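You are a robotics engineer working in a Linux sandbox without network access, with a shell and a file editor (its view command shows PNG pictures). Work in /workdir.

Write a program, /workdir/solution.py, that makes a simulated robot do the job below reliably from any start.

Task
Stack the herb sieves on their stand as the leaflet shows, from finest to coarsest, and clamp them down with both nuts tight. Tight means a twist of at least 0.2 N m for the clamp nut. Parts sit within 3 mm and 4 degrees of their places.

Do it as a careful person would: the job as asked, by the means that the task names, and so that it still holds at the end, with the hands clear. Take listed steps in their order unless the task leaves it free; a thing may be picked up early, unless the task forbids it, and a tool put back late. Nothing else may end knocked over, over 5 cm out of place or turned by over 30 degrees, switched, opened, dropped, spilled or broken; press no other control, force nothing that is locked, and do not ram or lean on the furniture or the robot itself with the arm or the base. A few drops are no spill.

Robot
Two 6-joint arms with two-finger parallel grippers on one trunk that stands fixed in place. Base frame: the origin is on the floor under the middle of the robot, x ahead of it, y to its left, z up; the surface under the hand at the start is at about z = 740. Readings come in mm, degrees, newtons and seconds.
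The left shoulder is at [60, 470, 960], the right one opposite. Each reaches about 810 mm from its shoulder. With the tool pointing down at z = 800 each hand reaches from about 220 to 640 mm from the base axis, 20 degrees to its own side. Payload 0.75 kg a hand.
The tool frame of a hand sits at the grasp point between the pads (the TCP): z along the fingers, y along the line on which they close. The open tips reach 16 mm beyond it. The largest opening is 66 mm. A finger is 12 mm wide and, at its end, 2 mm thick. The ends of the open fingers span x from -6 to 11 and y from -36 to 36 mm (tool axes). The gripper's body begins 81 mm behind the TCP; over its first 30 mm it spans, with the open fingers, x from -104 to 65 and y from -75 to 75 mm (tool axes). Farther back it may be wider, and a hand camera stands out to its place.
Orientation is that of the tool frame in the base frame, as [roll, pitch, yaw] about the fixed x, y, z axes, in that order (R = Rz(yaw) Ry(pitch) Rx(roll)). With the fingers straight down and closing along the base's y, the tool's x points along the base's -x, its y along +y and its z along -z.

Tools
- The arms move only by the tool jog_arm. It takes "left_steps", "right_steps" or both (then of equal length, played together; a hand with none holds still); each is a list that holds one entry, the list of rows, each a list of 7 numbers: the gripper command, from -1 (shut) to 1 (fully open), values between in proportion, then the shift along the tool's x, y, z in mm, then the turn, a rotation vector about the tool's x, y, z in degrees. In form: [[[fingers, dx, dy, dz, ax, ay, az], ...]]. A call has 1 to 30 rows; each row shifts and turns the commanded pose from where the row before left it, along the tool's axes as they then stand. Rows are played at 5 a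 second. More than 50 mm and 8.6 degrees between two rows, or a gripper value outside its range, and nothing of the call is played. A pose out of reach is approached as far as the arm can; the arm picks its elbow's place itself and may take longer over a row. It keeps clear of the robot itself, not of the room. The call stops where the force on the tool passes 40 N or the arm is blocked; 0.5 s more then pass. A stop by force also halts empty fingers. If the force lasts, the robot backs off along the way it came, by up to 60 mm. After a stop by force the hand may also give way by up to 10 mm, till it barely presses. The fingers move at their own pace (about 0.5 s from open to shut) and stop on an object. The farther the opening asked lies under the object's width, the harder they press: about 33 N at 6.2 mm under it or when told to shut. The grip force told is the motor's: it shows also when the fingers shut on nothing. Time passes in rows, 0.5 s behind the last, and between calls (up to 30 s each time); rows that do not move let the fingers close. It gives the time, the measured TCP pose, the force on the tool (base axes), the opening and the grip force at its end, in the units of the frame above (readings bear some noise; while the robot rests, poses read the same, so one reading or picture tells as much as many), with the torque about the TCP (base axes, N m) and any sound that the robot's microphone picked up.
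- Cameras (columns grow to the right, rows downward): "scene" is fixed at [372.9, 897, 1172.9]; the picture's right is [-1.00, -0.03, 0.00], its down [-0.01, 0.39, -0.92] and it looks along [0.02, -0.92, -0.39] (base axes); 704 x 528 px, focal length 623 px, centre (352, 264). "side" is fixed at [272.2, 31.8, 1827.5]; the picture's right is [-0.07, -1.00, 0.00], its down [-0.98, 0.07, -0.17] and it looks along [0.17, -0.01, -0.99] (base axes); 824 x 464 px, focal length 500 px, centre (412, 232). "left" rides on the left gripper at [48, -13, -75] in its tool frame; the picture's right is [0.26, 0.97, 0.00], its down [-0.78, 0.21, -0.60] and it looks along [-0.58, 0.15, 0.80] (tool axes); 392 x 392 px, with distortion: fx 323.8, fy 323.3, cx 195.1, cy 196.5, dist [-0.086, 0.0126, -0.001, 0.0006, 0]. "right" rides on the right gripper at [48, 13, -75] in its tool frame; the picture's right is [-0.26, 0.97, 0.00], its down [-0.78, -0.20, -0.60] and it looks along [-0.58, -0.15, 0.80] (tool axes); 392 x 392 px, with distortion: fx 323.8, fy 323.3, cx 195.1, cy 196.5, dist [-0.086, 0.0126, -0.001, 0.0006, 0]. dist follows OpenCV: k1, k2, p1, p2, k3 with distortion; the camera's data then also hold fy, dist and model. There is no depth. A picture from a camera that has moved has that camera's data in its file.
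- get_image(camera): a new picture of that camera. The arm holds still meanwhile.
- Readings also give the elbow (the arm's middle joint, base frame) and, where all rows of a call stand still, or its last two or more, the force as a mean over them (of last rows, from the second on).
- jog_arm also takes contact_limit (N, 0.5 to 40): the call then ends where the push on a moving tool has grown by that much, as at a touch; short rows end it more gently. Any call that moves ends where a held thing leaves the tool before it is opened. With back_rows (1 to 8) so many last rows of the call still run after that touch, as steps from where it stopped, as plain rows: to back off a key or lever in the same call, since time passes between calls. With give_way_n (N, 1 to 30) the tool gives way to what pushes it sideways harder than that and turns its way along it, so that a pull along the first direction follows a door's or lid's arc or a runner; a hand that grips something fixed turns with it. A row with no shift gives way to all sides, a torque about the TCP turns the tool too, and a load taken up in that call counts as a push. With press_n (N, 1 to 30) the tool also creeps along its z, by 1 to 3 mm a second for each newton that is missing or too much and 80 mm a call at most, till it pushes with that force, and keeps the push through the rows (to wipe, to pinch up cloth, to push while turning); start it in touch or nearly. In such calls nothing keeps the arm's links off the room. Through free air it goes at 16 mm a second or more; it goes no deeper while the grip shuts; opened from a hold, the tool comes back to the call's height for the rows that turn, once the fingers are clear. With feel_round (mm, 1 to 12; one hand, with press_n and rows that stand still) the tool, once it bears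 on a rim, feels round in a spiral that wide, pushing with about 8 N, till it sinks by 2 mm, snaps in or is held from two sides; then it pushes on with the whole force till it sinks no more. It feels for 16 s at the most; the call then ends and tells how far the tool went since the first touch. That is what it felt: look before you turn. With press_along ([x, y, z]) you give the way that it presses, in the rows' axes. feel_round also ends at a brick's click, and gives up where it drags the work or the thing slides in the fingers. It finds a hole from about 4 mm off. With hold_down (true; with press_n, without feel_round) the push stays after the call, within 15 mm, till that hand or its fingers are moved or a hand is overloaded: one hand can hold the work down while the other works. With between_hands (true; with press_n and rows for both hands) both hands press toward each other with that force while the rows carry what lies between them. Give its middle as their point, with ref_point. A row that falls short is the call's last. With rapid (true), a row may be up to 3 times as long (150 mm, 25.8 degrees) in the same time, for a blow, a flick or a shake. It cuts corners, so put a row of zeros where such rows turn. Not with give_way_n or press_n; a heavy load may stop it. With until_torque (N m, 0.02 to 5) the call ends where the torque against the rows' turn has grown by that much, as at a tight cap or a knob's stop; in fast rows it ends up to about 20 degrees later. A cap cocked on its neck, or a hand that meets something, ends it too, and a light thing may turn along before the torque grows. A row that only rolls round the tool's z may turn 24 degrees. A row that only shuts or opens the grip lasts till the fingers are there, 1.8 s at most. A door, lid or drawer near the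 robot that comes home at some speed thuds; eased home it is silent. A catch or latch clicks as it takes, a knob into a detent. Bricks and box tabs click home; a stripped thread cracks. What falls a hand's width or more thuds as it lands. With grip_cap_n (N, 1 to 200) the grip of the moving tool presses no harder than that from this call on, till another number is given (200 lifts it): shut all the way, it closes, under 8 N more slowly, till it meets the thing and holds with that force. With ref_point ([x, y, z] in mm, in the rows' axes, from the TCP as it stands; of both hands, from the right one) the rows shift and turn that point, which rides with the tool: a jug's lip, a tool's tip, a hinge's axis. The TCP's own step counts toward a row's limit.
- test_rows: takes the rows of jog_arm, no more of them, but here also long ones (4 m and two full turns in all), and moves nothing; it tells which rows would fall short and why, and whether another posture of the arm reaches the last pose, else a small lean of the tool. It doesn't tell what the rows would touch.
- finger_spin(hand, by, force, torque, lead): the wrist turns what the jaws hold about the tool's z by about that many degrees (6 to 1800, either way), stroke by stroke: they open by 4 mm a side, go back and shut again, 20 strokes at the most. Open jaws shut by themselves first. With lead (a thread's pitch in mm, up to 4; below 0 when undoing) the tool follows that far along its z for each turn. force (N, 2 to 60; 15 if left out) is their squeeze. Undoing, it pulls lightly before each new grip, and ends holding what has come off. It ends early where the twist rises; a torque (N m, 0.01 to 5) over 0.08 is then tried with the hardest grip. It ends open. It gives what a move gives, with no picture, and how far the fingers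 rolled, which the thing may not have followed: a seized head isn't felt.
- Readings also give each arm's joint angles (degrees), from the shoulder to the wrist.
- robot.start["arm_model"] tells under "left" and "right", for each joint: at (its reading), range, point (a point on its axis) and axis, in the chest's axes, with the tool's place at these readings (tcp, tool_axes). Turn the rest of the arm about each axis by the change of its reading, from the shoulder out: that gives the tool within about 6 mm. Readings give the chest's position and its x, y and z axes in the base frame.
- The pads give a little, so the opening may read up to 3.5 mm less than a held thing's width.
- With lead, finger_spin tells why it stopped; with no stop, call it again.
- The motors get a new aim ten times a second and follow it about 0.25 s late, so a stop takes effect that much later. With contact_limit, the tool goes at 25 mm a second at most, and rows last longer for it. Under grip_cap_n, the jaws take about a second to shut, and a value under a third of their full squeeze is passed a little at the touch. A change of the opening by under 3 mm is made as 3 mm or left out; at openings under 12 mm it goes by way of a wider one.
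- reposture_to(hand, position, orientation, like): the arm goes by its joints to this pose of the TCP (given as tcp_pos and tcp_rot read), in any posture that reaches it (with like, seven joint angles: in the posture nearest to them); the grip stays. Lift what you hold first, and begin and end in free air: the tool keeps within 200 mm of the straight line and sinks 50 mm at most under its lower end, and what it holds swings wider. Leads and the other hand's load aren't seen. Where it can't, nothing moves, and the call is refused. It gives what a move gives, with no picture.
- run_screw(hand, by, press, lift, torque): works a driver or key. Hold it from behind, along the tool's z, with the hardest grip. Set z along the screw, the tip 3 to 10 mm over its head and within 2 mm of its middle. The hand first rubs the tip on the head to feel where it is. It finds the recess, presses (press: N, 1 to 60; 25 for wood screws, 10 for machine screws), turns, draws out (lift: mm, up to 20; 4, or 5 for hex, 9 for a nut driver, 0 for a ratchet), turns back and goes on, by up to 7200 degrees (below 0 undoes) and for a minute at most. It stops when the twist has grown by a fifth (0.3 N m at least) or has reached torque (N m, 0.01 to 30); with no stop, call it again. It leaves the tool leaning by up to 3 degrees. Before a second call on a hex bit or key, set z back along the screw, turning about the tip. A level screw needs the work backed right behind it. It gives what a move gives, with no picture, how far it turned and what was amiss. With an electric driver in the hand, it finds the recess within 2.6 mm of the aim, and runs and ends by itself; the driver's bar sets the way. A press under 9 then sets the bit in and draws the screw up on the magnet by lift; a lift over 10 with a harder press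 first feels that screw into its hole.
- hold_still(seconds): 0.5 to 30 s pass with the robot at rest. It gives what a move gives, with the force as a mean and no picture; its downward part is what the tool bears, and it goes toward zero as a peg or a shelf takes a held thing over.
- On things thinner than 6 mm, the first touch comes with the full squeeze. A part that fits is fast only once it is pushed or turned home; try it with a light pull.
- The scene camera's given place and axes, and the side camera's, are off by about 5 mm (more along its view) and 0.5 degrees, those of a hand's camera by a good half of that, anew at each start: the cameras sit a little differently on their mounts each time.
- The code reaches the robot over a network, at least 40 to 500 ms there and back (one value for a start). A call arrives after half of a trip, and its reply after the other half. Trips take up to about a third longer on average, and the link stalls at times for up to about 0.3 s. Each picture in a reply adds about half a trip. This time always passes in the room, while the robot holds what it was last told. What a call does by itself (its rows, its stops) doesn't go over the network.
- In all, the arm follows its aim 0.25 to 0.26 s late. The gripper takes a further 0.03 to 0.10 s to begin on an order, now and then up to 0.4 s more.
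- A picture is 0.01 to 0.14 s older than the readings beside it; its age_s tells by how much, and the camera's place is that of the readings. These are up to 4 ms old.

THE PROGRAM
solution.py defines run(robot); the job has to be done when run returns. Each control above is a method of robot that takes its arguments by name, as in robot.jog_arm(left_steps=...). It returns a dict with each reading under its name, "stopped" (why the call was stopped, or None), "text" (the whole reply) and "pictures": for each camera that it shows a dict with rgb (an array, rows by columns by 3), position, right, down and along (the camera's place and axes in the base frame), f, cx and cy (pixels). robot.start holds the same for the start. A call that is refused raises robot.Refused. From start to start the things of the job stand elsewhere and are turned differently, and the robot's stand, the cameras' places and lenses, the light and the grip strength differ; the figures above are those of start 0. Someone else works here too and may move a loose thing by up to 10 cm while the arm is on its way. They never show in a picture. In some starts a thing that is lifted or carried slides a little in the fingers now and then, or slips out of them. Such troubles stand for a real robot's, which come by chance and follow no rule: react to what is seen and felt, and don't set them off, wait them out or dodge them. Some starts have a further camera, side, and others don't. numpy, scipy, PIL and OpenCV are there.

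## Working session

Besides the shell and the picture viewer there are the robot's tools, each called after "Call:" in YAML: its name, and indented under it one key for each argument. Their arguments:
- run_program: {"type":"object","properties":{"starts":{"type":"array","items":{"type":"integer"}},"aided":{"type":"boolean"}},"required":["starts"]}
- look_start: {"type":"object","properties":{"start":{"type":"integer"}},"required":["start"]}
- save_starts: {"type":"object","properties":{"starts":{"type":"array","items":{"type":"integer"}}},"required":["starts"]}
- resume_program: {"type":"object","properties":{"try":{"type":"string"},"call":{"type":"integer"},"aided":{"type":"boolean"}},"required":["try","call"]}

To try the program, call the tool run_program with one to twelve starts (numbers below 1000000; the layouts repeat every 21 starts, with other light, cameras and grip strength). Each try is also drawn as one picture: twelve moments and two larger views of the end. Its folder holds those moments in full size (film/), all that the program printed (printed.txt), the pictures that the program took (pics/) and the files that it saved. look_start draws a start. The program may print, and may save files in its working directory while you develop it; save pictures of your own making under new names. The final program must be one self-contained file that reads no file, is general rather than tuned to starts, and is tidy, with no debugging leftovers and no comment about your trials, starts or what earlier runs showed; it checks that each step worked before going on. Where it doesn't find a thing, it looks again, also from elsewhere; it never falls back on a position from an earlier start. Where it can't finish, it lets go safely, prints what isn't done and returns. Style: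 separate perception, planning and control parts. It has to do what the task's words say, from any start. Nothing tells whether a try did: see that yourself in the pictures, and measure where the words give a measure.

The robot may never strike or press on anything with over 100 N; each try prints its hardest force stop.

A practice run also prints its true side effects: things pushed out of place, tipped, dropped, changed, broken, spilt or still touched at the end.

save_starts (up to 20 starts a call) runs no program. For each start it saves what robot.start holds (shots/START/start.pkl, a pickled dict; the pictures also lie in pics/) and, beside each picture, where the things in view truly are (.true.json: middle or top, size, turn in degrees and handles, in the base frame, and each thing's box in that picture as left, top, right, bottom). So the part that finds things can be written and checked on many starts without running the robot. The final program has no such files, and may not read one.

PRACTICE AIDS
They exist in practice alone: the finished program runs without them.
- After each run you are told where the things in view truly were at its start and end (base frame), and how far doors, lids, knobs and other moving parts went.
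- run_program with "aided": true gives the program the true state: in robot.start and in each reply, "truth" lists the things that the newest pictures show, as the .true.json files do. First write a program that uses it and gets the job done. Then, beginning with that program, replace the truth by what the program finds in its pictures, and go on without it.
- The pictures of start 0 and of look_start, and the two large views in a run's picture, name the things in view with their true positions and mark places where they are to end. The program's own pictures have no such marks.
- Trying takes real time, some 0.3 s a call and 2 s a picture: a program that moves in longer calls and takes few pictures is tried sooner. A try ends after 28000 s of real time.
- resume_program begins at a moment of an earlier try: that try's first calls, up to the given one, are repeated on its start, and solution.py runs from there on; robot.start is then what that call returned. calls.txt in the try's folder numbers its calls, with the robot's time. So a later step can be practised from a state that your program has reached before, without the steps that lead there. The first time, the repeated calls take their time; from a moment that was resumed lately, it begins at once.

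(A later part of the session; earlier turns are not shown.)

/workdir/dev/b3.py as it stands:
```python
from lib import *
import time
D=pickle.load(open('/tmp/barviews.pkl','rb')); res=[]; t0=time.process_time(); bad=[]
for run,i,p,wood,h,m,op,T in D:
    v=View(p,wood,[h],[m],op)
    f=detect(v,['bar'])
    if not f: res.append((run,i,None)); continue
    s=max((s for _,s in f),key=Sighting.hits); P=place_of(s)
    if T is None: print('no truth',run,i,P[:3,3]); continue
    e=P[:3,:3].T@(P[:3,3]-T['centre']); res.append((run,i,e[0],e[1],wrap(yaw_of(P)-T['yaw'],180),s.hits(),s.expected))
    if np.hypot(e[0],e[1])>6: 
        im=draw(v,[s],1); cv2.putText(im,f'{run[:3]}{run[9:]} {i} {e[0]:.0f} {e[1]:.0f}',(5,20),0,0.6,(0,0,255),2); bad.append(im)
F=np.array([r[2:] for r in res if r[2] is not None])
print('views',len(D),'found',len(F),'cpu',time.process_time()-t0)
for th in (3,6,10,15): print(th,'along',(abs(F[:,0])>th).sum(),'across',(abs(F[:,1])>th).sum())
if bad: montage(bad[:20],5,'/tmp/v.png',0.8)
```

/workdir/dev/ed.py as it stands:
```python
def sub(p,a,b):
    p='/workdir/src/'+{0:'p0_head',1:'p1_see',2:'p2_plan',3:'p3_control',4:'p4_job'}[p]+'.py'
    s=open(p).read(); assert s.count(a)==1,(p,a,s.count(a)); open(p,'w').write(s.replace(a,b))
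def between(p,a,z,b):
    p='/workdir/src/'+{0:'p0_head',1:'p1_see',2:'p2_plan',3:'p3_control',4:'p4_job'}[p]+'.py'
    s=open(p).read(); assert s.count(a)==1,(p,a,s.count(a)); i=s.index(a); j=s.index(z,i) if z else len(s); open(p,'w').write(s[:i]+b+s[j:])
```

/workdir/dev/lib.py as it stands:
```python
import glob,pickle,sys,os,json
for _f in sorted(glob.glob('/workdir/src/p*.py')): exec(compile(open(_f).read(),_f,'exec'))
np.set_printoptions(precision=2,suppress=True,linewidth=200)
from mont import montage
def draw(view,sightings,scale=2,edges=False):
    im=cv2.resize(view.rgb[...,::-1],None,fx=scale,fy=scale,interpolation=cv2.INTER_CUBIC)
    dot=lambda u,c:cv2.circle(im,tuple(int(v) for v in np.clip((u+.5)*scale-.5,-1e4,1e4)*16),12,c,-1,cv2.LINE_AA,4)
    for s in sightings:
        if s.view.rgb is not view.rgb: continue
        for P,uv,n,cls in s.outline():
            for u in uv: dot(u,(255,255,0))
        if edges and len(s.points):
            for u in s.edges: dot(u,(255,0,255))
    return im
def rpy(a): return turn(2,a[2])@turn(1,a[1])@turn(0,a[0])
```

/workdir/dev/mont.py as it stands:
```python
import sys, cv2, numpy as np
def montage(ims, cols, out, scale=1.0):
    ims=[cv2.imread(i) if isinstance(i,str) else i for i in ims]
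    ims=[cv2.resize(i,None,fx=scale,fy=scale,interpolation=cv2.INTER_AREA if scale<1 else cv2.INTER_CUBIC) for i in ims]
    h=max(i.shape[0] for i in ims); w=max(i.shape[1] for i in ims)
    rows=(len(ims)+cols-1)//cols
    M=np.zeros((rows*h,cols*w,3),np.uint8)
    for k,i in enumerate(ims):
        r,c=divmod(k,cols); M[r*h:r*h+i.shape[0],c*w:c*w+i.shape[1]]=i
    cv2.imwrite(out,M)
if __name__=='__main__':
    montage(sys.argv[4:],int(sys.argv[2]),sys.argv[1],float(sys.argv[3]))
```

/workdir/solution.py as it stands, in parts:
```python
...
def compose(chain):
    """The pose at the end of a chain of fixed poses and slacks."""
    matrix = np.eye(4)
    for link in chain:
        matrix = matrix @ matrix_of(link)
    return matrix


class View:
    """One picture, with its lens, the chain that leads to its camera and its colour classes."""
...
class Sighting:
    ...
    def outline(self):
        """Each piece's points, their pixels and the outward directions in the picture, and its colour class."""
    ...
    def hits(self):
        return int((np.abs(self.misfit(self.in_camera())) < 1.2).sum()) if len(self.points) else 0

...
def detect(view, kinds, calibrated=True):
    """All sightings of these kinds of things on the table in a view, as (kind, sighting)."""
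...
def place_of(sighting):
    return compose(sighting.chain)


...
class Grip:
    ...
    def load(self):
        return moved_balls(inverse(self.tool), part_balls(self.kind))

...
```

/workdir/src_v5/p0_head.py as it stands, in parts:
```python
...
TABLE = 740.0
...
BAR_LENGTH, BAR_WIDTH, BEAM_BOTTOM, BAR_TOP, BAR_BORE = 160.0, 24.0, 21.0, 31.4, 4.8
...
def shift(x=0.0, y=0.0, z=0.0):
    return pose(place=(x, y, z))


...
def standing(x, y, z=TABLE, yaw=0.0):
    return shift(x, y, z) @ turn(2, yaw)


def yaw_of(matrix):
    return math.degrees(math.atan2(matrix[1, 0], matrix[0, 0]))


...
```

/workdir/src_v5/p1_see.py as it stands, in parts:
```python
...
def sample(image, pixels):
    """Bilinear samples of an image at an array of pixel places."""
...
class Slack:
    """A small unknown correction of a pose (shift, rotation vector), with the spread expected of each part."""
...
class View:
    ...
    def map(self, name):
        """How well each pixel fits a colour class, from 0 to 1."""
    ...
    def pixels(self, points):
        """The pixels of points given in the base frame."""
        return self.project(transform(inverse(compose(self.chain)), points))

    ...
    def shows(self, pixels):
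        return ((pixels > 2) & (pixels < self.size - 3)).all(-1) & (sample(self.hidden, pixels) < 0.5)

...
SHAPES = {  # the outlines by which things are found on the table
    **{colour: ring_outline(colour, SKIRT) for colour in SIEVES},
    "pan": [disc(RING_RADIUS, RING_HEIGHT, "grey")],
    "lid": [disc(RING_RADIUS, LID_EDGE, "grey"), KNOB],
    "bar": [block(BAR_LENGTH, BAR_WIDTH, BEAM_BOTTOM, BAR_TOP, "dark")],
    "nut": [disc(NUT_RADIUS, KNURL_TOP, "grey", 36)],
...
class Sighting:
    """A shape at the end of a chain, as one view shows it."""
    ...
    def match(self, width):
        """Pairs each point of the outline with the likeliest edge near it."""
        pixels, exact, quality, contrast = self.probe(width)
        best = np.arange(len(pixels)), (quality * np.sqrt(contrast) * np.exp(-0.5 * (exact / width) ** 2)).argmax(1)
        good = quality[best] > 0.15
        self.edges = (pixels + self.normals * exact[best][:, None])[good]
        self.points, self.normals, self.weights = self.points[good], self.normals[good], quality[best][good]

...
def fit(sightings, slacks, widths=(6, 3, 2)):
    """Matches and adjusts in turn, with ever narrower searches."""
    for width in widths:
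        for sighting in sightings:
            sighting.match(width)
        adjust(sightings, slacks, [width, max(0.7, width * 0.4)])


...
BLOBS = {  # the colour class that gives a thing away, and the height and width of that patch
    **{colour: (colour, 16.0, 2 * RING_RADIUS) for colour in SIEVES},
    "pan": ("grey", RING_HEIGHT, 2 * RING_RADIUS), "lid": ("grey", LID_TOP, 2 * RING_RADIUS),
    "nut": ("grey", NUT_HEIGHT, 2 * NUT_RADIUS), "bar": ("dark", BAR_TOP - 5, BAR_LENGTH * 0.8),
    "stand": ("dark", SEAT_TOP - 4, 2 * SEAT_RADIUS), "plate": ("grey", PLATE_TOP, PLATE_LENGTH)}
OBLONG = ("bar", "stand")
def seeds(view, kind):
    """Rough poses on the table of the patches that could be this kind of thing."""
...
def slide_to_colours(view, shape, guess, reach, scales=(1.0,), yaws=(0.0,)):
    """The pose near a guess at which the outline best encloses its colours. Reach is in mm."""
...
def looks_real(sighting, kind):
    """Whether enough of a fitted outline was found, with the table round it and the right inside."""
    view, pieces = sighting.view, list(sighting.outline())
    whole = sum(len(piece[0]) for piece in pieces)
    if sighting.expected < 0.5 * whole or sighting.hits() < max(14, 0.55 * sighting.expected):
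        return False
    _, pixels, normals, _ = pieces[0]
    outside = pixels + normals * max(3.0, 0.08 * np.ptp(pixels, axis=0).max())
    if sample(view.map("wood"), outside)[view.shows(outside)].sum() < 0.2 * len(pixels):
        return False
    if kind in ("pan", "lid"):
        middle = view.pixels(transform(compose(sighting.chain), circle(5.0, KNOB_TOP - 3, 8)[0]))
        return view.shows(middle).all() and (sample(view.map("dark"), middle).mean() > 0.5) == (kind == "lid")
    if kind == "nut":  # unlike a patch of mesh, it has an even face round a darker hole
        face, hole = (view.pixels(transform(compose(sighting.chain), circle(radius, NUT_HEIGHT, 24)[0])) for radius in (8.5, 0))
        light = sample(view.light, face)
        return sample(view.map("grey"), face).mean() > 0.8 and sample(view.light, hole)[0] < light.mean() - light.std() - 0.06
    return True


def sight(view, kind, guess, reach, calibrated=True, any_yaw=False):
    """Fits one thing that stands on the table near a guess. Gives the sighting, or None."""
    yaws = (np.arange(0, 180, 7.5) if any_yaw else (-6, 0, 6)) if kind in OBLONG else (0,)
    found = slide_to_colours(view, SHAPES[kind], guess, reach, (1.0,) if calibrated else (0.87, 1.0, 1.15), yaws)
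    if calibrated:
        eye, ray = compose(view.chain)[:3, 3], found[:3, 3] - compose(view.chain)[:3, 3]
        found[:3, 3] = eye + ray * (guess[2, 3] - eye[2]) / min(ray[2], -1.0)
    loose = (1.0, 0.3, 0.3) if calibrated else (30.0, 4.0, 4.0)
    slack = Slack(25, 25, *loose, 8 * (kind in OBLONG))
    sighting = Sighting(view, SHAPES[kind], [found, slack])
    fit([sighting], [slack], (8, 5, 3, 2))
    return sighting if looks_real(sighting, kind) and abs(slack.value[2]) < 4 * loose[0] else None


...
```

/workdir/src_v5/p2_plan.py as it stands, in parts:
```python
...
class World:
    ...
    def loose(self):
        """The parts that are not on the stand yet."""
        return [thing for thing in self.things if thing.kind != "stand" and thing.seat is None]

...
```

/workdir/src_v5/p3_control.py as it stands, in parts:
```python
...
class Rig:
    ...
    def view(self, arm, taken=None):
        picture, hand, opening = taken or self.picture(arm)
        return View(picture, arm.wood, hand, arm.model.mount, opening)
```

View /tmp/v.png

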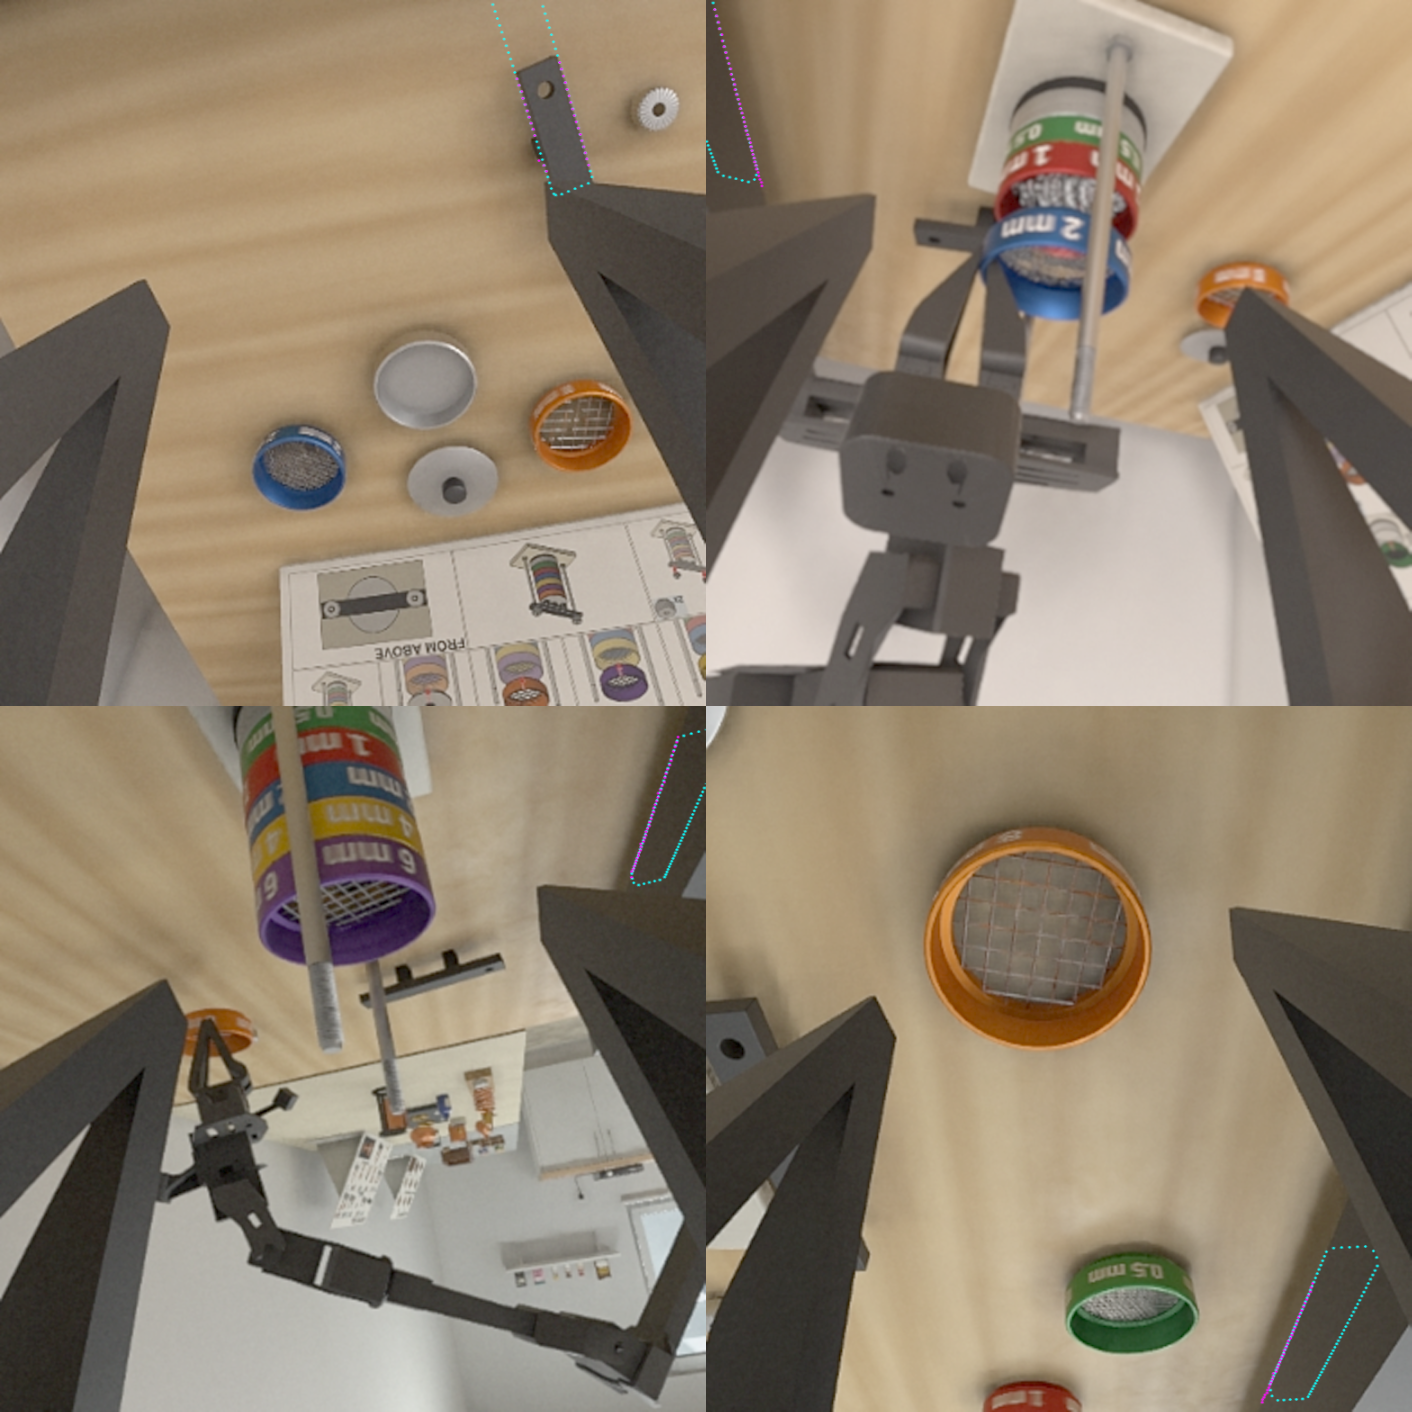

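```bash
cd /workdir && cp -r src src_v6_before && cd dev && python3 - <<'E'
from ed import *
sub(1,'''    _, pixels, normals, _ = pieces[0]
    outside =''','''    points, pixels, normals, _ = pieces[0]
    outside =''')
sub(1,'''    if kind in ("pan", "lid"):
        middle = view.pixels(''','''    if kind == "bar":  # its long edges fit anywhere along it, so an end must be in view, and each that is must fit
        shown, met = ((np.outer(some[:, 0], (1, -1)) > BAR_LENGTH / 2 - 0.5).sum(0)
                      for some in (points[view.shows(pixels)], sighting.points))
        return (shown >= 4).any() and (met >= 0.5 * shown)[shown >= 4].all()
    if kind in ("pan", "lid"):
        middle = view.pixels(''')
sub(1,'''    slack = Slack(25, 25, *loose, 8 * (kind in OBLONG))
    sighting = Sighting(view, SHAPES[kind], [found, slack])
    fit([sighting], [slack], (8, 5, 3, 2))
    return sighting if looks_real(sighting, kind) and abs(slack.value[2]) < 4 * loose[0] else None
''','''    for along in sorted(range(-80, 81, 10), key=abs) if kind == "bar" else (0,):
        slack = Slack(25, 25, *loose, 8 * (kind in OBLONG))
        sighting = Sighting(view, SHAPES[kind], [found @ shift(along), slack])
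        fit([sighting], [slack], (8, 5, 3, 2))
        if looks_real(sighting, kind) and abs(slack.value[2]) < 4 * loose[0]:
            return sighting
    return None
''')
E
python3 b3.py
```

```text
views 1376 found 104 cpu 166.836330578
3 along 64 across 68
6 along 43 across 47
10 along 29 across 33
15 along 22 across 30
```

View /tmp/v.png

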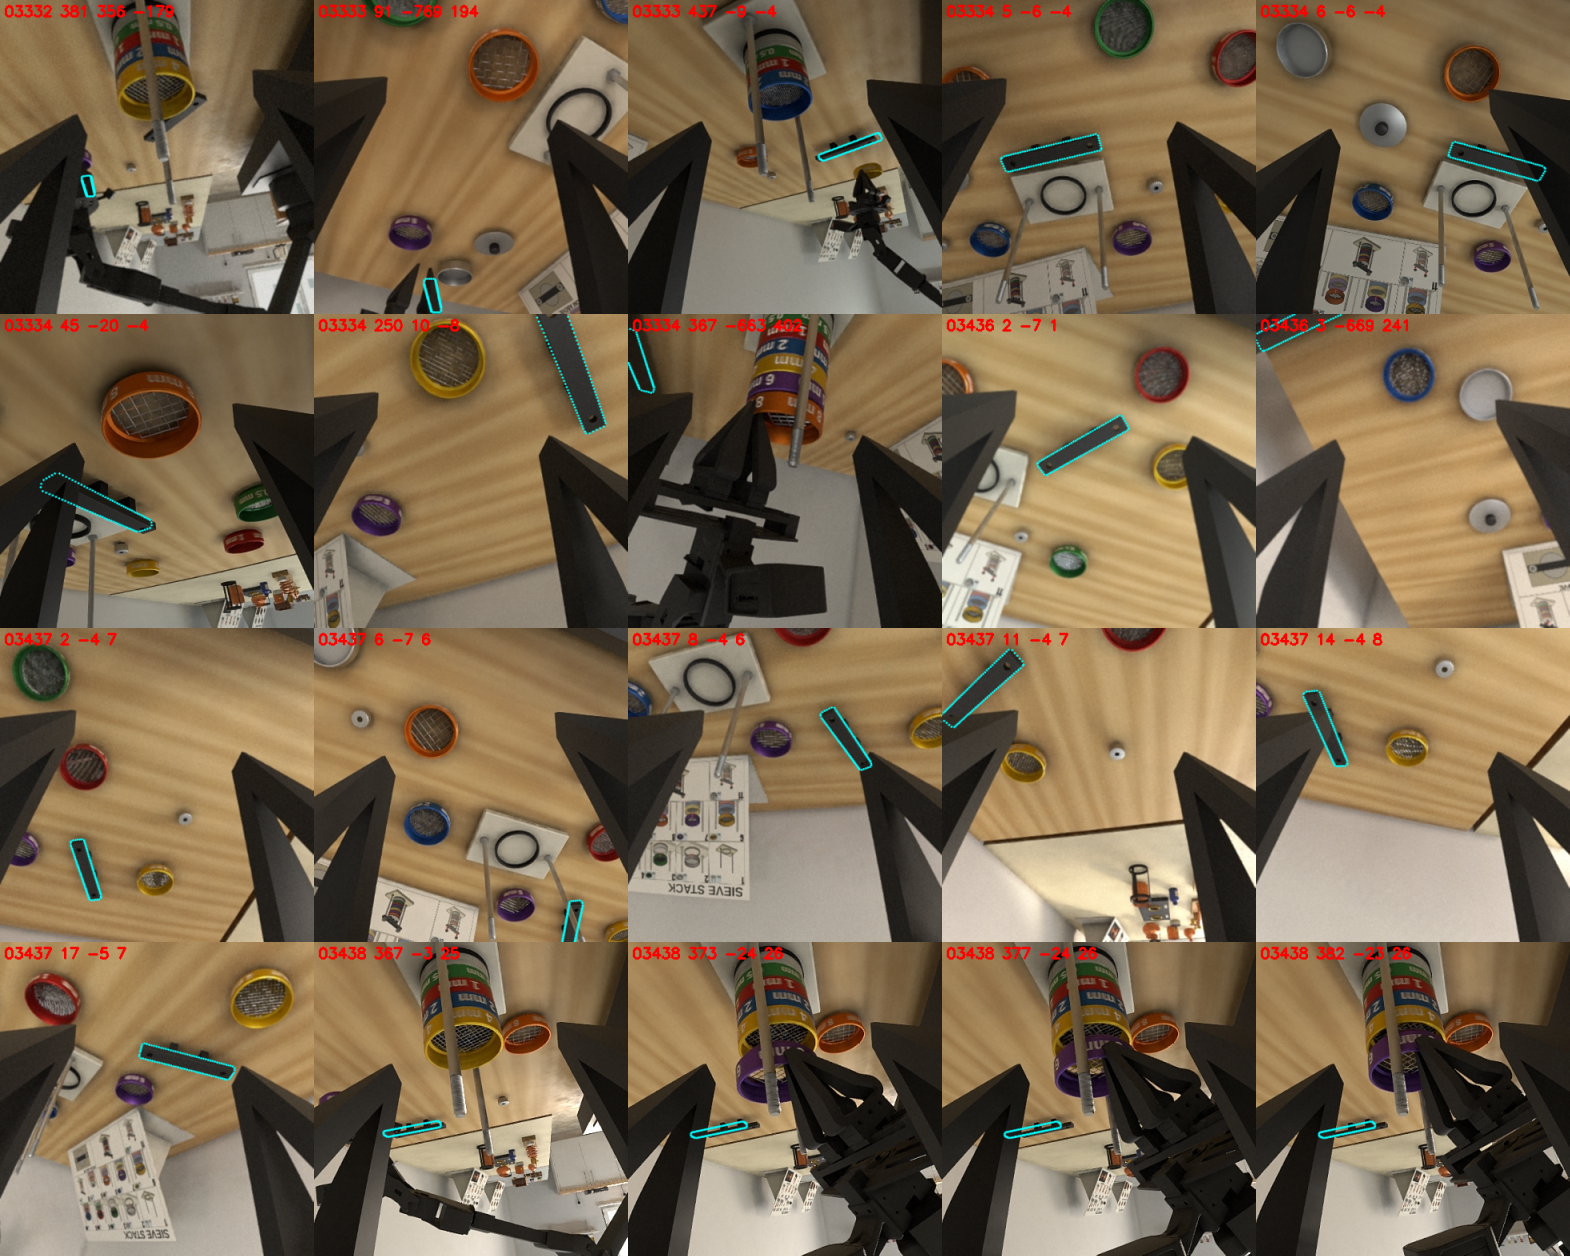

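```bash
cd /workdir && cmp solution.py dev/final_v1.txt && echo "solution.py still the tested final"; diff -r src src_v6_before; grep -n "PLATFORM_FRONT.*=\|OPEN_GROUND.*=\|^GRID\|^STATION" solution.py; cd dev; cat > b5.py <<'E'
from lib import *
import time
D=pickle.load(open('/tmp/barviews.pkl','rb')); res=[]; t0=time.process_time()
for n,(run,i,p,wood,h,m,op,T) in enumerate(D):
    v=View(p,wood,[h],[m],op)
    for _,s in detect(v,['bar']):
        P=place_of(s); eye=compose(v.chain)[:3,3]; ray=P[:3,3]-eye
        e=P[:3,:3].T@(P[:3,3]-T['centre']) if T else np.array([999,999,0])
        pts,pix,nor,_=next(iter(s.outline())); sh=v.shows(pix)
        sides=[(int((sg*s.points[:,1]>11.5).sum()),int((sg*pts[sh][:,1]>11.5).sum())) for sg in (1,-1)]
        res.append(dict(n=n,run=run,i=i,e=e,x=P[0,3],dist=np.linalg.norm(ray),steep=np.degrees(np.arcsin(-ray[2]/np.linalg.norm(ray))),hits=s.hits(),exp=s.expected,sides=sides))
pickle.dump(res,open(sys.argv[1],'wb')); print('cpu',time.process_time()-t0)
E
timeout 550 python3 b5.py /tmp/new.pkl && python3 - <<'E'
import pickle,numpy as np
R=pickle.load(open('/tmp/new.pkl','rb'))
for good in (False,True):
    print('good' if good else 'bad')
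    for r in R:
        if (np.hypot(*r['e'][:2])<14)==good: print(r['run'][:3],r['run'][9:],r['i'],np.round(r['e'][:2]),'x',round(r['x']),'d',round(r['dist']),'steep',round(r['steep']),r['hits'],r['exp'],r['sides'])
E
```

```text
solution.py still the tested final
diff -r src/p1_see.py src_v6_before/p1_see.py
573c573
<     points, pixels, normals, _ = pieces[0]
---
>     _, pixels, normals, _ = pieces[0]
577,580d576
<     if kind == "bar":  # its long edges fit anywhere along it, so an end must be in view, and each that is must fit
<         shown, met = ((np.outer(some[:, 0], (1, -1)) > BAR_LENGTH / 2 - 0.5).sum(0)
<                       for some in (points[view.shows(pixels)], sighting.points))
<         return (shown >= 4).any() and (met >= 0.5 * shown)[shown >= 4].all()
599,605c595,598
<     for along in sorted(range(-80, 81, 10), key=abs) if kind == "bar" else (0,):
<         slack = Slack(25, 25, *loose, 8 * (kind in OBLONG))
<         sighting = Sighting(view, SHAPES[kind], [found @ shift(along), slack])
<         fit([sighting], [slack], (8, 5, 3, 2))
<         if looks_real(sighting, kind) and abs(slack.value[2]) < 4 * loose[0]:
<             return sighting
<     return None
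---
>     slack = Slack(25, 25, *loose, 8 * (kind in OBLONG))
>     sighting = Sighting(view, SHAPES[kind], [found, slack])
>     fit([sighting], [slack], (8, 5, 3, 2))
>     return sighting if looks_real(sighting, kind) and abs(slack.value[2]) < 4 * loose[0] else None
968:GRID = np.stack(np.meshgrid(np.arange(150, 1000, CELL), np.arange(-900, 900, CELL), indexing="ij"), -1)
969:PLATFORM_FRONT, PLATFORM_DROP = 195.0, 122.0  # the robot's platform, from the base axis and under the shoulders
970:OPEN_GROUND = 430.0  # nothing tall stands nearer to the robot than this
1330:STATION = (375.0, 0.0)  # here each hand reaches the top of its own rod from straight above
cpu 168.407896237
bad
033 32 381 [ 356. -179.] x 632 d 804 steep 20 38 47 [(41, 41), (0, 0)]
033 33 91 [-769.  194.] x 524 d 712 steep 26 48 86 [(7, 40), (41, 41)]
033 34 45 [-20.  -4.] x 437 d 328 steep 31 38 61 [(15, 31), (20, 24)]
033 34 367 [-663.  402.] x 162 d 518 steep 31 38 63 [(0, 19), (38, 40)]
034 36 3 [-669.  241.] x 160 d 477 steep 65 31 52 [(0, 15), (35, 35)]
034 38 367 [-3. 25.] x 637 d 749 steep 21 36 59 [(12, 24), (28, 29)]
034 38 373 [-24.  26.] x 659 d 756 steep 21 30 48 [(3, 19), (23, 24)]
034 38 377 [-24.  26.] x 659 d 756 steep 21 31 48 [(6, 19), (23, 24)]
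034 38 382 [-23.  26.] x 658 d 755 steep 21 33 48 [(8, 19), (23, 24)]
034 38 385 [ 1. 23.] x 629 d 747 steep 21 36 61 [(17, 27), (28, 30)]
034 38 389 [-7. 23.] x 637 d 748 steep 21 33 58 [(14, 25), (28, 28)]
034 38 403 [ 2. 28.] x 625 d 758 steep 20 32 56 [(15, 26), (25, 25)]
034 38 413 [ 1. 26.] x 627 d 762 steep 20 34 57 [(12, 24), (28, 28)]
034 38 418 [-5. 24.] x 633 d 764 steep 20 30 54 [(13, 22), (27, 26)]
034 38 421 [ 0. 26.] x 627 d 762 steep 20 33 56 [(14, 26), (25, 25)]
034 38 425 [-9. 25.] x 636 d 763 steep 20 31 51 [(12, 24), (24, 23)]
034 38 429 [-7. 26.] x 642 d 767 steep 20 29 50 [(8, 19), (24, 25)]
034 38 447 [-715.  480.] x 162 d 582 steep 29 40 46 [(0, 0), (41, 41)]
034 38 459 [-741.  480.] x 162 d 604 steep 28 41 46 [(0, 0), (41, 40)]
035 24 379 [-487.  244.] x 160 d 587 steep 27 42 46 [(0, 0), (41, 41)]
035 24 385 [-487.  243.] x 160 d 588 steep 27 39 46 [(0, 0), (41, 41)]
035 24 393 [-482.  246.] x 160 d 585 steep 27 38 46 [(0, 0), (40, 41)]
035 24 400 [-486.  242.] x 160 d 587 steep 27 41 46 [(0, 0), (41, 41)]
035 26 3 [ 16. -10.] x 667 d 581 steep 46 46 60 [(17, 25), (29, 30)]
035 26 6 [-13. -11.] x 661 d 554 steep 46 47 65 [(23, 32), (26, 28)]
035 26 11 [728. 171.] x 421 d 566 steep 39 43 46 [(0, 0), (41, 41)]
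035 26 118 [797. 845.] x 837 d 681 steep 35 43 46 [(0, 0), (41, 41)]
035 26 124 [800. 980.] x 378 d 507 steep 55 36 46 [(0, 0), (35, 41)]
036 24 23 [473. 250.] x 160 d 447 steep 73 31 51 [(1, 17), (29, 28)]
036 24 53 [-121.  250.] x 161 d 330 steep 68 44 59 [(7, 15), (39, 39)]
036 26 6 [-20.   1.] x 647 d 555 steep 46 47 64 [(23, 32), (24, 27)]
036 26 232 [-11.  17.] x 596 d 812 steep 12 48 72 [(25, 34), (22, 27)]
036 26 265 [ 6. 35.] x 581 d 809 steep 12 51 92 [(32, 41), (22, 41)]
036 44 296 [-653.   50.] x 588 d 789 steep 20 59 92 [(38, 41), (28, 41)]
good
033 30 6 [1. 0.] x 369 d 407 steep 75 90 92 [(39, 41), (41, 41)]
033 30 36 [-0.  3.] x 367 d 430 steep 23 64 73 [(30, 35), (29, 33)]
033 30 236 [ 2. -1.] x 370 d 474 steep 35 58 92 [(17, 43), (32, 39)]
033 31 6 [-3. -3.] x 415 d 431 steep 69 86 92 [(35, 41), (41, 41)]
033 31 26 [-0.  1.] x 414 d 489 steep 25 58 71 [(29, 41), (24, 24)]
033 31 34 [-3.  5.] x 410 d 349 steep 29 51 58 [(20, 27), (26, 26)]
033 32 5 [2. 1.] x 397 d 428 steep 69 58 66 [(25, 31), (30, 30)]
033 32 26 [3. 1.] x 397 d 298 steep 44 41 48 [(9, 15), (28, 28)]
033 33 437 [-9. -4.] x 354 d 677 steep 25 62 80 [(29, 36), (30, 39)]
033 34 5 [-6. -4.] x 437 d 442 steep 63 85 92 [(35, 41), (41, 41)]
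033 34 6 [-6. -4.] x 436 d 469 steep 59 48 52 [(17, 20), (27, 27)]
033 34 250 [10. -8.] x 584 d 332 steep 67 73 76 [(33, 33), (38, 38)]
034 35 2 [-3.  2.] x 282 d 471 steep 65 54 57 [(20, 23), (29, 29)]
034 35 5 [-3.  1.] x 283 d 414 steep 76 89 92 [(42, 43), (39, 39)]
034 36 2 [-7.  1.] x 418 d 446 steep 70 80 92 [(32, 41), (38, 41)]
034 37 2 [-4.  7.] x 672 d 591 steep 46 86 92 [(35, 41), (41, 41)]
034 37 6 [-7.  6.] x 670 d 687 steep 36 42 66 [(20, 30), (22, 31)]
034 37 8 [-4.  6.] x 673 d 508 steep 47 66 74 [(26, 31), (38, 38)]
034 37 11 [-4.  7.] x 672 d 432 steep 55 66 71 [(28, 28), (38, 38)]
034 37 14 [-4.  8.] x 672 d 513 steep 49 56 61 [(28, 33), (18, 18)]
034 37 17 [-5.  7.] x 672 d 459 steep 46 81 90 [(31, 40), (41, 41)]
034 38 5 [5. 2.] x 429 d 435 steep 65 83 92 [(36, 43), (39, 39)]
034 38 6 [4. 3.] x 428 d 486 steep 57 51 58 [(17, 23), (30, 30)]
034 38 9 [4. 3.] x 428 d 491 steep 50 47 54 [(16, 22), (27, 27)]
034 38 26 [5. 1.] x 430 d 313 steep 41 47 47 [(0, 0), (41, 41)]
034 38 31 [5. 2.] x 429 d 294 steep 45 79 89 [(32, 41), (38, 39)]
034 38 43 [4. 5.] x 426 d 304 steep 39 64 73 [(26, 35), (33, 33)]
034 39 2 [-1.  7.] x 452 d 471 steep 66 73 80 [(33, 39), (36, 36)]
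034 39 5 [-1.  7.] x 452 d 453 steep 63 46 50 [(17, 21), (24, 24)]
034 39 11 [-2.  7.] x 452 d 371 steep 75 43 54 [(21, 24), (24, 25)]
034 39 17 [-2.  6.] x 452 d 432 steep 51 85 89 [(39, 39), (41, 41)]
035 21 2 [1. 2.] x 384 d 464 steep 66 45 49 [(17, 21), (23, 23)]
035 21 5 [2. 1.] x 384 d 423 steep 72 84 92 [(41, 41), (41, 41)]
035 21 26 [1. 3.] x 383 d 326 steep 40 62 70 [(25, 33), (32, 32)]
035 24 5 [1. 2.] x 410 d 435 steep 67 84 92 [(36, 43), (39, 39)]
035 24 6 [-0.  3.] x 408 d 466 steep 59 60 66 [(20, 25), (36, 36)]
035 26 18 [ -2. -10.] x 662 d 488 steep 43 81 92 [(35, 41), (41, 41)]
035 26 42 [-3. -8.] x 660 d 321 steep 31 58 69 [(25, 34), (30, 30)]
035 40 6 [ 5. -1.] x 312 d 415 steep 77 80 92 [(35, 43), (38, 39)]
035 40 53 [3. 1.] x 354 d 376 steep 54 67 82 [(32, 39), (34, 38)]
035 41 5 [-2. -2.] x 473 d 464 steep 59 80 89 [(31, 39), (41, 41)]
035 41 6 [-0. -0.] x 471 d 472 steep 57 84 92 [(34, 41), (41, 41)]
035 41 8 [-1. -2.] x 473 d 447 steep 56 69 74 [(23, 27), (41, 41)]
035 41 9 [-0. -0.] x 471 d 463 steep 54 79 90 [(30, 40), (41, 41)]
035 41 26 [-2. -0.] x 471 d 326 steep 39 84 92 [(41, 41), (41, 41)]
036 24 5 [1. 1.] x 410 d 436 steep 67 85 92 [(36, 43), (39, 39)]
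036 24 6 [-0.  3.] x 408 d 466 steep 59 60 66 [(21, 25), (36, 36)]
036 24 56 [0. 1.] x 410 d 337 steep 64 84 92 [(33, 41), (41, 41)]
036 24 62 [1. 2.] x 409 d 393 steep 51 46 51 [(15, 20), (26, 26)]
036 24 99 [-1.  1.] x 403 d 329 steep 68 67 73 [(31, 31), (37, 37)]
036 26 3 [10.  3.] x 652 d 579 steep 46 43 60 [(17, 25), (27, 30)]
036 26 5 [-9.  3.] x 648 d 633 steep 39 58 80 [(22, 35), (33, 40)]
036 26 17 [-5.  4.] x 648 d 739 steep 26 66 92 [(23, 41), (38, 41)]
036 26 18 [-10.   2.] x 649 d 486 steep 43 81 92 [(34, 41), (40, 41)]
036 26 33 [-7.  5.] x 647 d 494 steep 19 56 70 [(16, 29), (35, 36)]
036 26 44 [-8.  6.] x 646 d 447 steep 22 65 92 [(27, 41), (31, 41)]
036 26 329 [-13.   3.] x 605 d 828 steep 14 50 54 [(23, 27), (22, 22)]
036 26 337 [-13.   2.] x 606 d 829 steep 14 50 54 [(24, 27), (22, 22)]
036 26 341 [-13.   5.] x 604 d 828 steep 14 50 54 [(23, 28), (22, 22)]
036 26 344 [-12.   6.] x 604 d 826 steep 14 50 54 [(23, 28), (22, 22)]
036 26 348 [-11.   3.] x 606 d 828 steep 14 49 54 [(23, 27), (22, 22)]
036 44 5 [0. 4.] x 416 d 437 steep 67 81 92 [(34, 43), (39, 39)]
036 44 31 [0. 5.] x 415 d 282 steep 48 48 76 [(29, 36), (21, 35)]
036 44 44 [1. 6.] x 414 d 290 steep 40 83 92 [(37, 43), (36, 39)]
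036 44 53 [0. 5.] x 415 d 383 steep 52 54 62 [(16, 24), (33, 33)]
036 44 111 [-3.  4.] x 401 d 328 steep 68 51 90 [(4, 40), (40, 41)]
036 46 5 [-3. -7.] x 384 d 441 steep 62 56 59 [(8, 8), (41, 41)]
036 46 6 [-0. -6.] x 381 d 424 steep 70 60 67 [(26, 33), (29, 29)]
036 46 26 [-3. -6.] x 384 d 321 steep 41 79 92 [(41, 41), (29, 41)]
036 46 93 [ 3. -5.] x 468 d 337 steep 51 52 59 [(22, 29), (25, 25)]
```

```bash
cd /workdir/dev && cat > b6.py <<'E'
from lib import *
D=pickle.load(open('/tmp/barviews.pkl','rb')); ims=[]
for run,i,p,wood,h,m,op,T in D:
    if run==sys.argv[1] and i<int(sys.argv[2]) and T:
        v=View(p,wood,[h],[m],op)
        s=Sighting(v,SHAPES['bar'],[standing(*T['centre'][:2],TABLE,T['yaw'])]); s.match(6)
        if s.expected<15: continue
        f=detect(v,['bar']); print(i,T['centre'],T['yaw'],'in view',s.expected,'seeds',[g[:2,3].round() for g in seeds(v,'bar')],[(place_of(x)[:2,3].round(),x.hits()) for _,x in f])
        im=draw(v,[x for _,x in f],1); cv2.putText(im,f'{i}',(5,20),0,0.6,(0,0,255),2); ims.append(im)
montage(ims,4,'/tmp/v.png')
E
python3 b6.py 033_start33 125; grep -n "#" ../runs/033_start33/report.txt | head; head -8 ../runs/033_start33/report.txt; cat ../runs/033_start33/printed.txt
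```

```text
2 [363.0, 374.0, 755.0] 8.0 in view 92 seeds [array([273., 188.]), array([180., 414.]), array([364., 363.])] []
11 [363.0, 374.0, 755.0] 8.0 in view 52 seeds [array([357., 357.])] []
20 [363.0, 374.0, 755.0] 8.0 in view 21 seeds [] []
23 [363.0, 374.0, 755.0] 8.0 in view 55 seeds [array([372., 301.]), array([351., 373.]), array([173., 574.])] []
30 [363.0, 374.0, 755.0] 8.0 in view 46 seeds [array([320., 354.]), array([412., 365.])] []
37 [363.0, 374.0, 755.0] 8.0 in view 37 seeds [array([413., 361.])] []
1:46 # cp
2:46 # carry blue left 0 [501.5 311.1]
5:65 # carry purple right 20 [ 437.2 -206.4]
8:83 # carry orange left 0 [584.2 317.5]
10:91 #   ! the orange has moved
11:91 # carry orange left 0 [584.2 317.5]
14:109 # carry nut left 46 [ 311.3 -125.7]
17:129 # haul [375.   0.] [(90, 50), (90, 50)]
19:142 #   draw [ 0.7 -3.   0.   0.   0.   2.4] [7.6, 7.6]
21:147 # cp
46 # cp
46 # carry blue left 0 [501.5 311.1]
49  confirm blue 36/57 all 36/57 | err [ 3.5 -0.8 -0.3] at [273.0, 29.0, 753.0] tilt 0
60  hand blue 28/46 all 28/46 | err [ 3.9 -1.7  3.9] at [474.0, 282.0, 802.0] tilt 1
65 # carry purple right 20 [ 437.2 -206.4]
68  confirm purple 40/65 all 40/65 | err [ 1.4 -1.7  0.6] at [526.0, -38.0, 753.0] tilt 0
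77  hand purple 31/56 all 31/56 | err [ 2.4 -1.8 -4.8] at [400.0, -197.0, 808.0] tilt 3
83 # carry orange left 0 [584.2 317.5]
91   ! the orange has moved
329   ! the blue does not show over the stand
373   ! the blue does not show over the stand
471   ! a move was stopped: stopped in row 7 (right hand): the held thing left the tool; the commanded pose is now the measured one
The sieves are stacked and clamped.
calls 1031 pics 286 cpu 299
```

View /tmp/v.png

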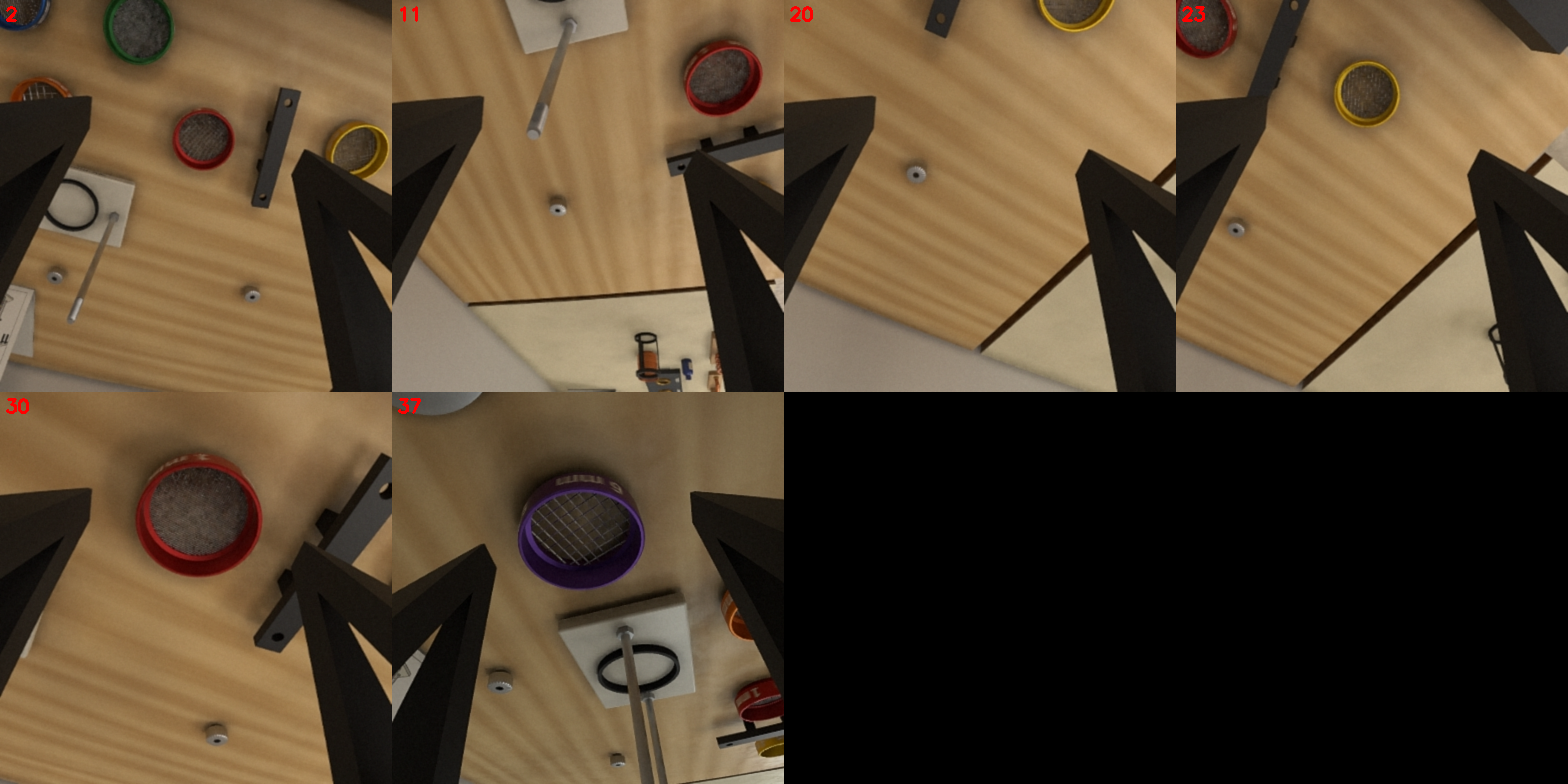

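```bash
cd /workdir/dev && cat > b7.py <<'E'
from lib import *
D=pickle.load(open('/tmp/barviews.pkl','rb')); ims=[]
for run,i,p,wood,h,m,op,T in D:
    if (run,i) in (('033_start33',2),('033_start33',23)):
        v=View(p,wood,[h],[m],op)
        ims.append(cv2.resize(np.dstack([v.map('dark'),v.map('grey'),v.map('wood')])*255,None,fx=2,fy=2).astype(np.uint8))
        S=[]
        for g in seeds(v,'bar'):
            if np.hypot(*(g[:2,3]-T['centre'][:2]))>40: continue
            f=slide_to_colours(v,SHAPES['bar'],g,0.35*BLOBS['bar'][2],(1.0,),np.arange(0,180,7.5))
            eye,ray=compose(v.chain)[:3,3],f[:3,3]-compose(v.chain)[:3,3]; f[:3,3]=eye+ray*(g[2,3]-eye[2])/min(ray[2],-1.)
            sl=Slack(25,25,1,.3,.3,8); s=Sighting(v,SHAPES['bar'],[f,sl]); fit([s],[sl],(8,5,3,2)); S.append(s)
            print(i,f[:3,3],yaw_of(f),place_of(s)[:3,3],yaw_of(place_of(s)),s.hits(),s.expected,looks_real(s,'bar'))
        u=v.pixels(np.array([T['centre'][:2]+[771.]])); print('light',sample(v.light,u),'sat',np.hypot(sample(v.red,u),sample(v.blue,u)),'wood',wood)
        ims.append(draw(v,S,2,True))
montage(ims,2,'/tmp/v.png',0.9)
E
python3 b7.py
```

```text
2 [368.59 372.08 740.  ] 7.499999999999999 [366.86 372.99 740.04] 7.882276860646045 65 92 False
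light [-0.97] sat [0.02] wood [ 0.23 -0.42]
23 [332.63 369.91 740.  ] 7.499999999999999 [332.77 368.84 739.99] 7.8182357942179515 51 54 False
light [-1.3] sat [0.02] wood [ 0.23 -0.42]
```

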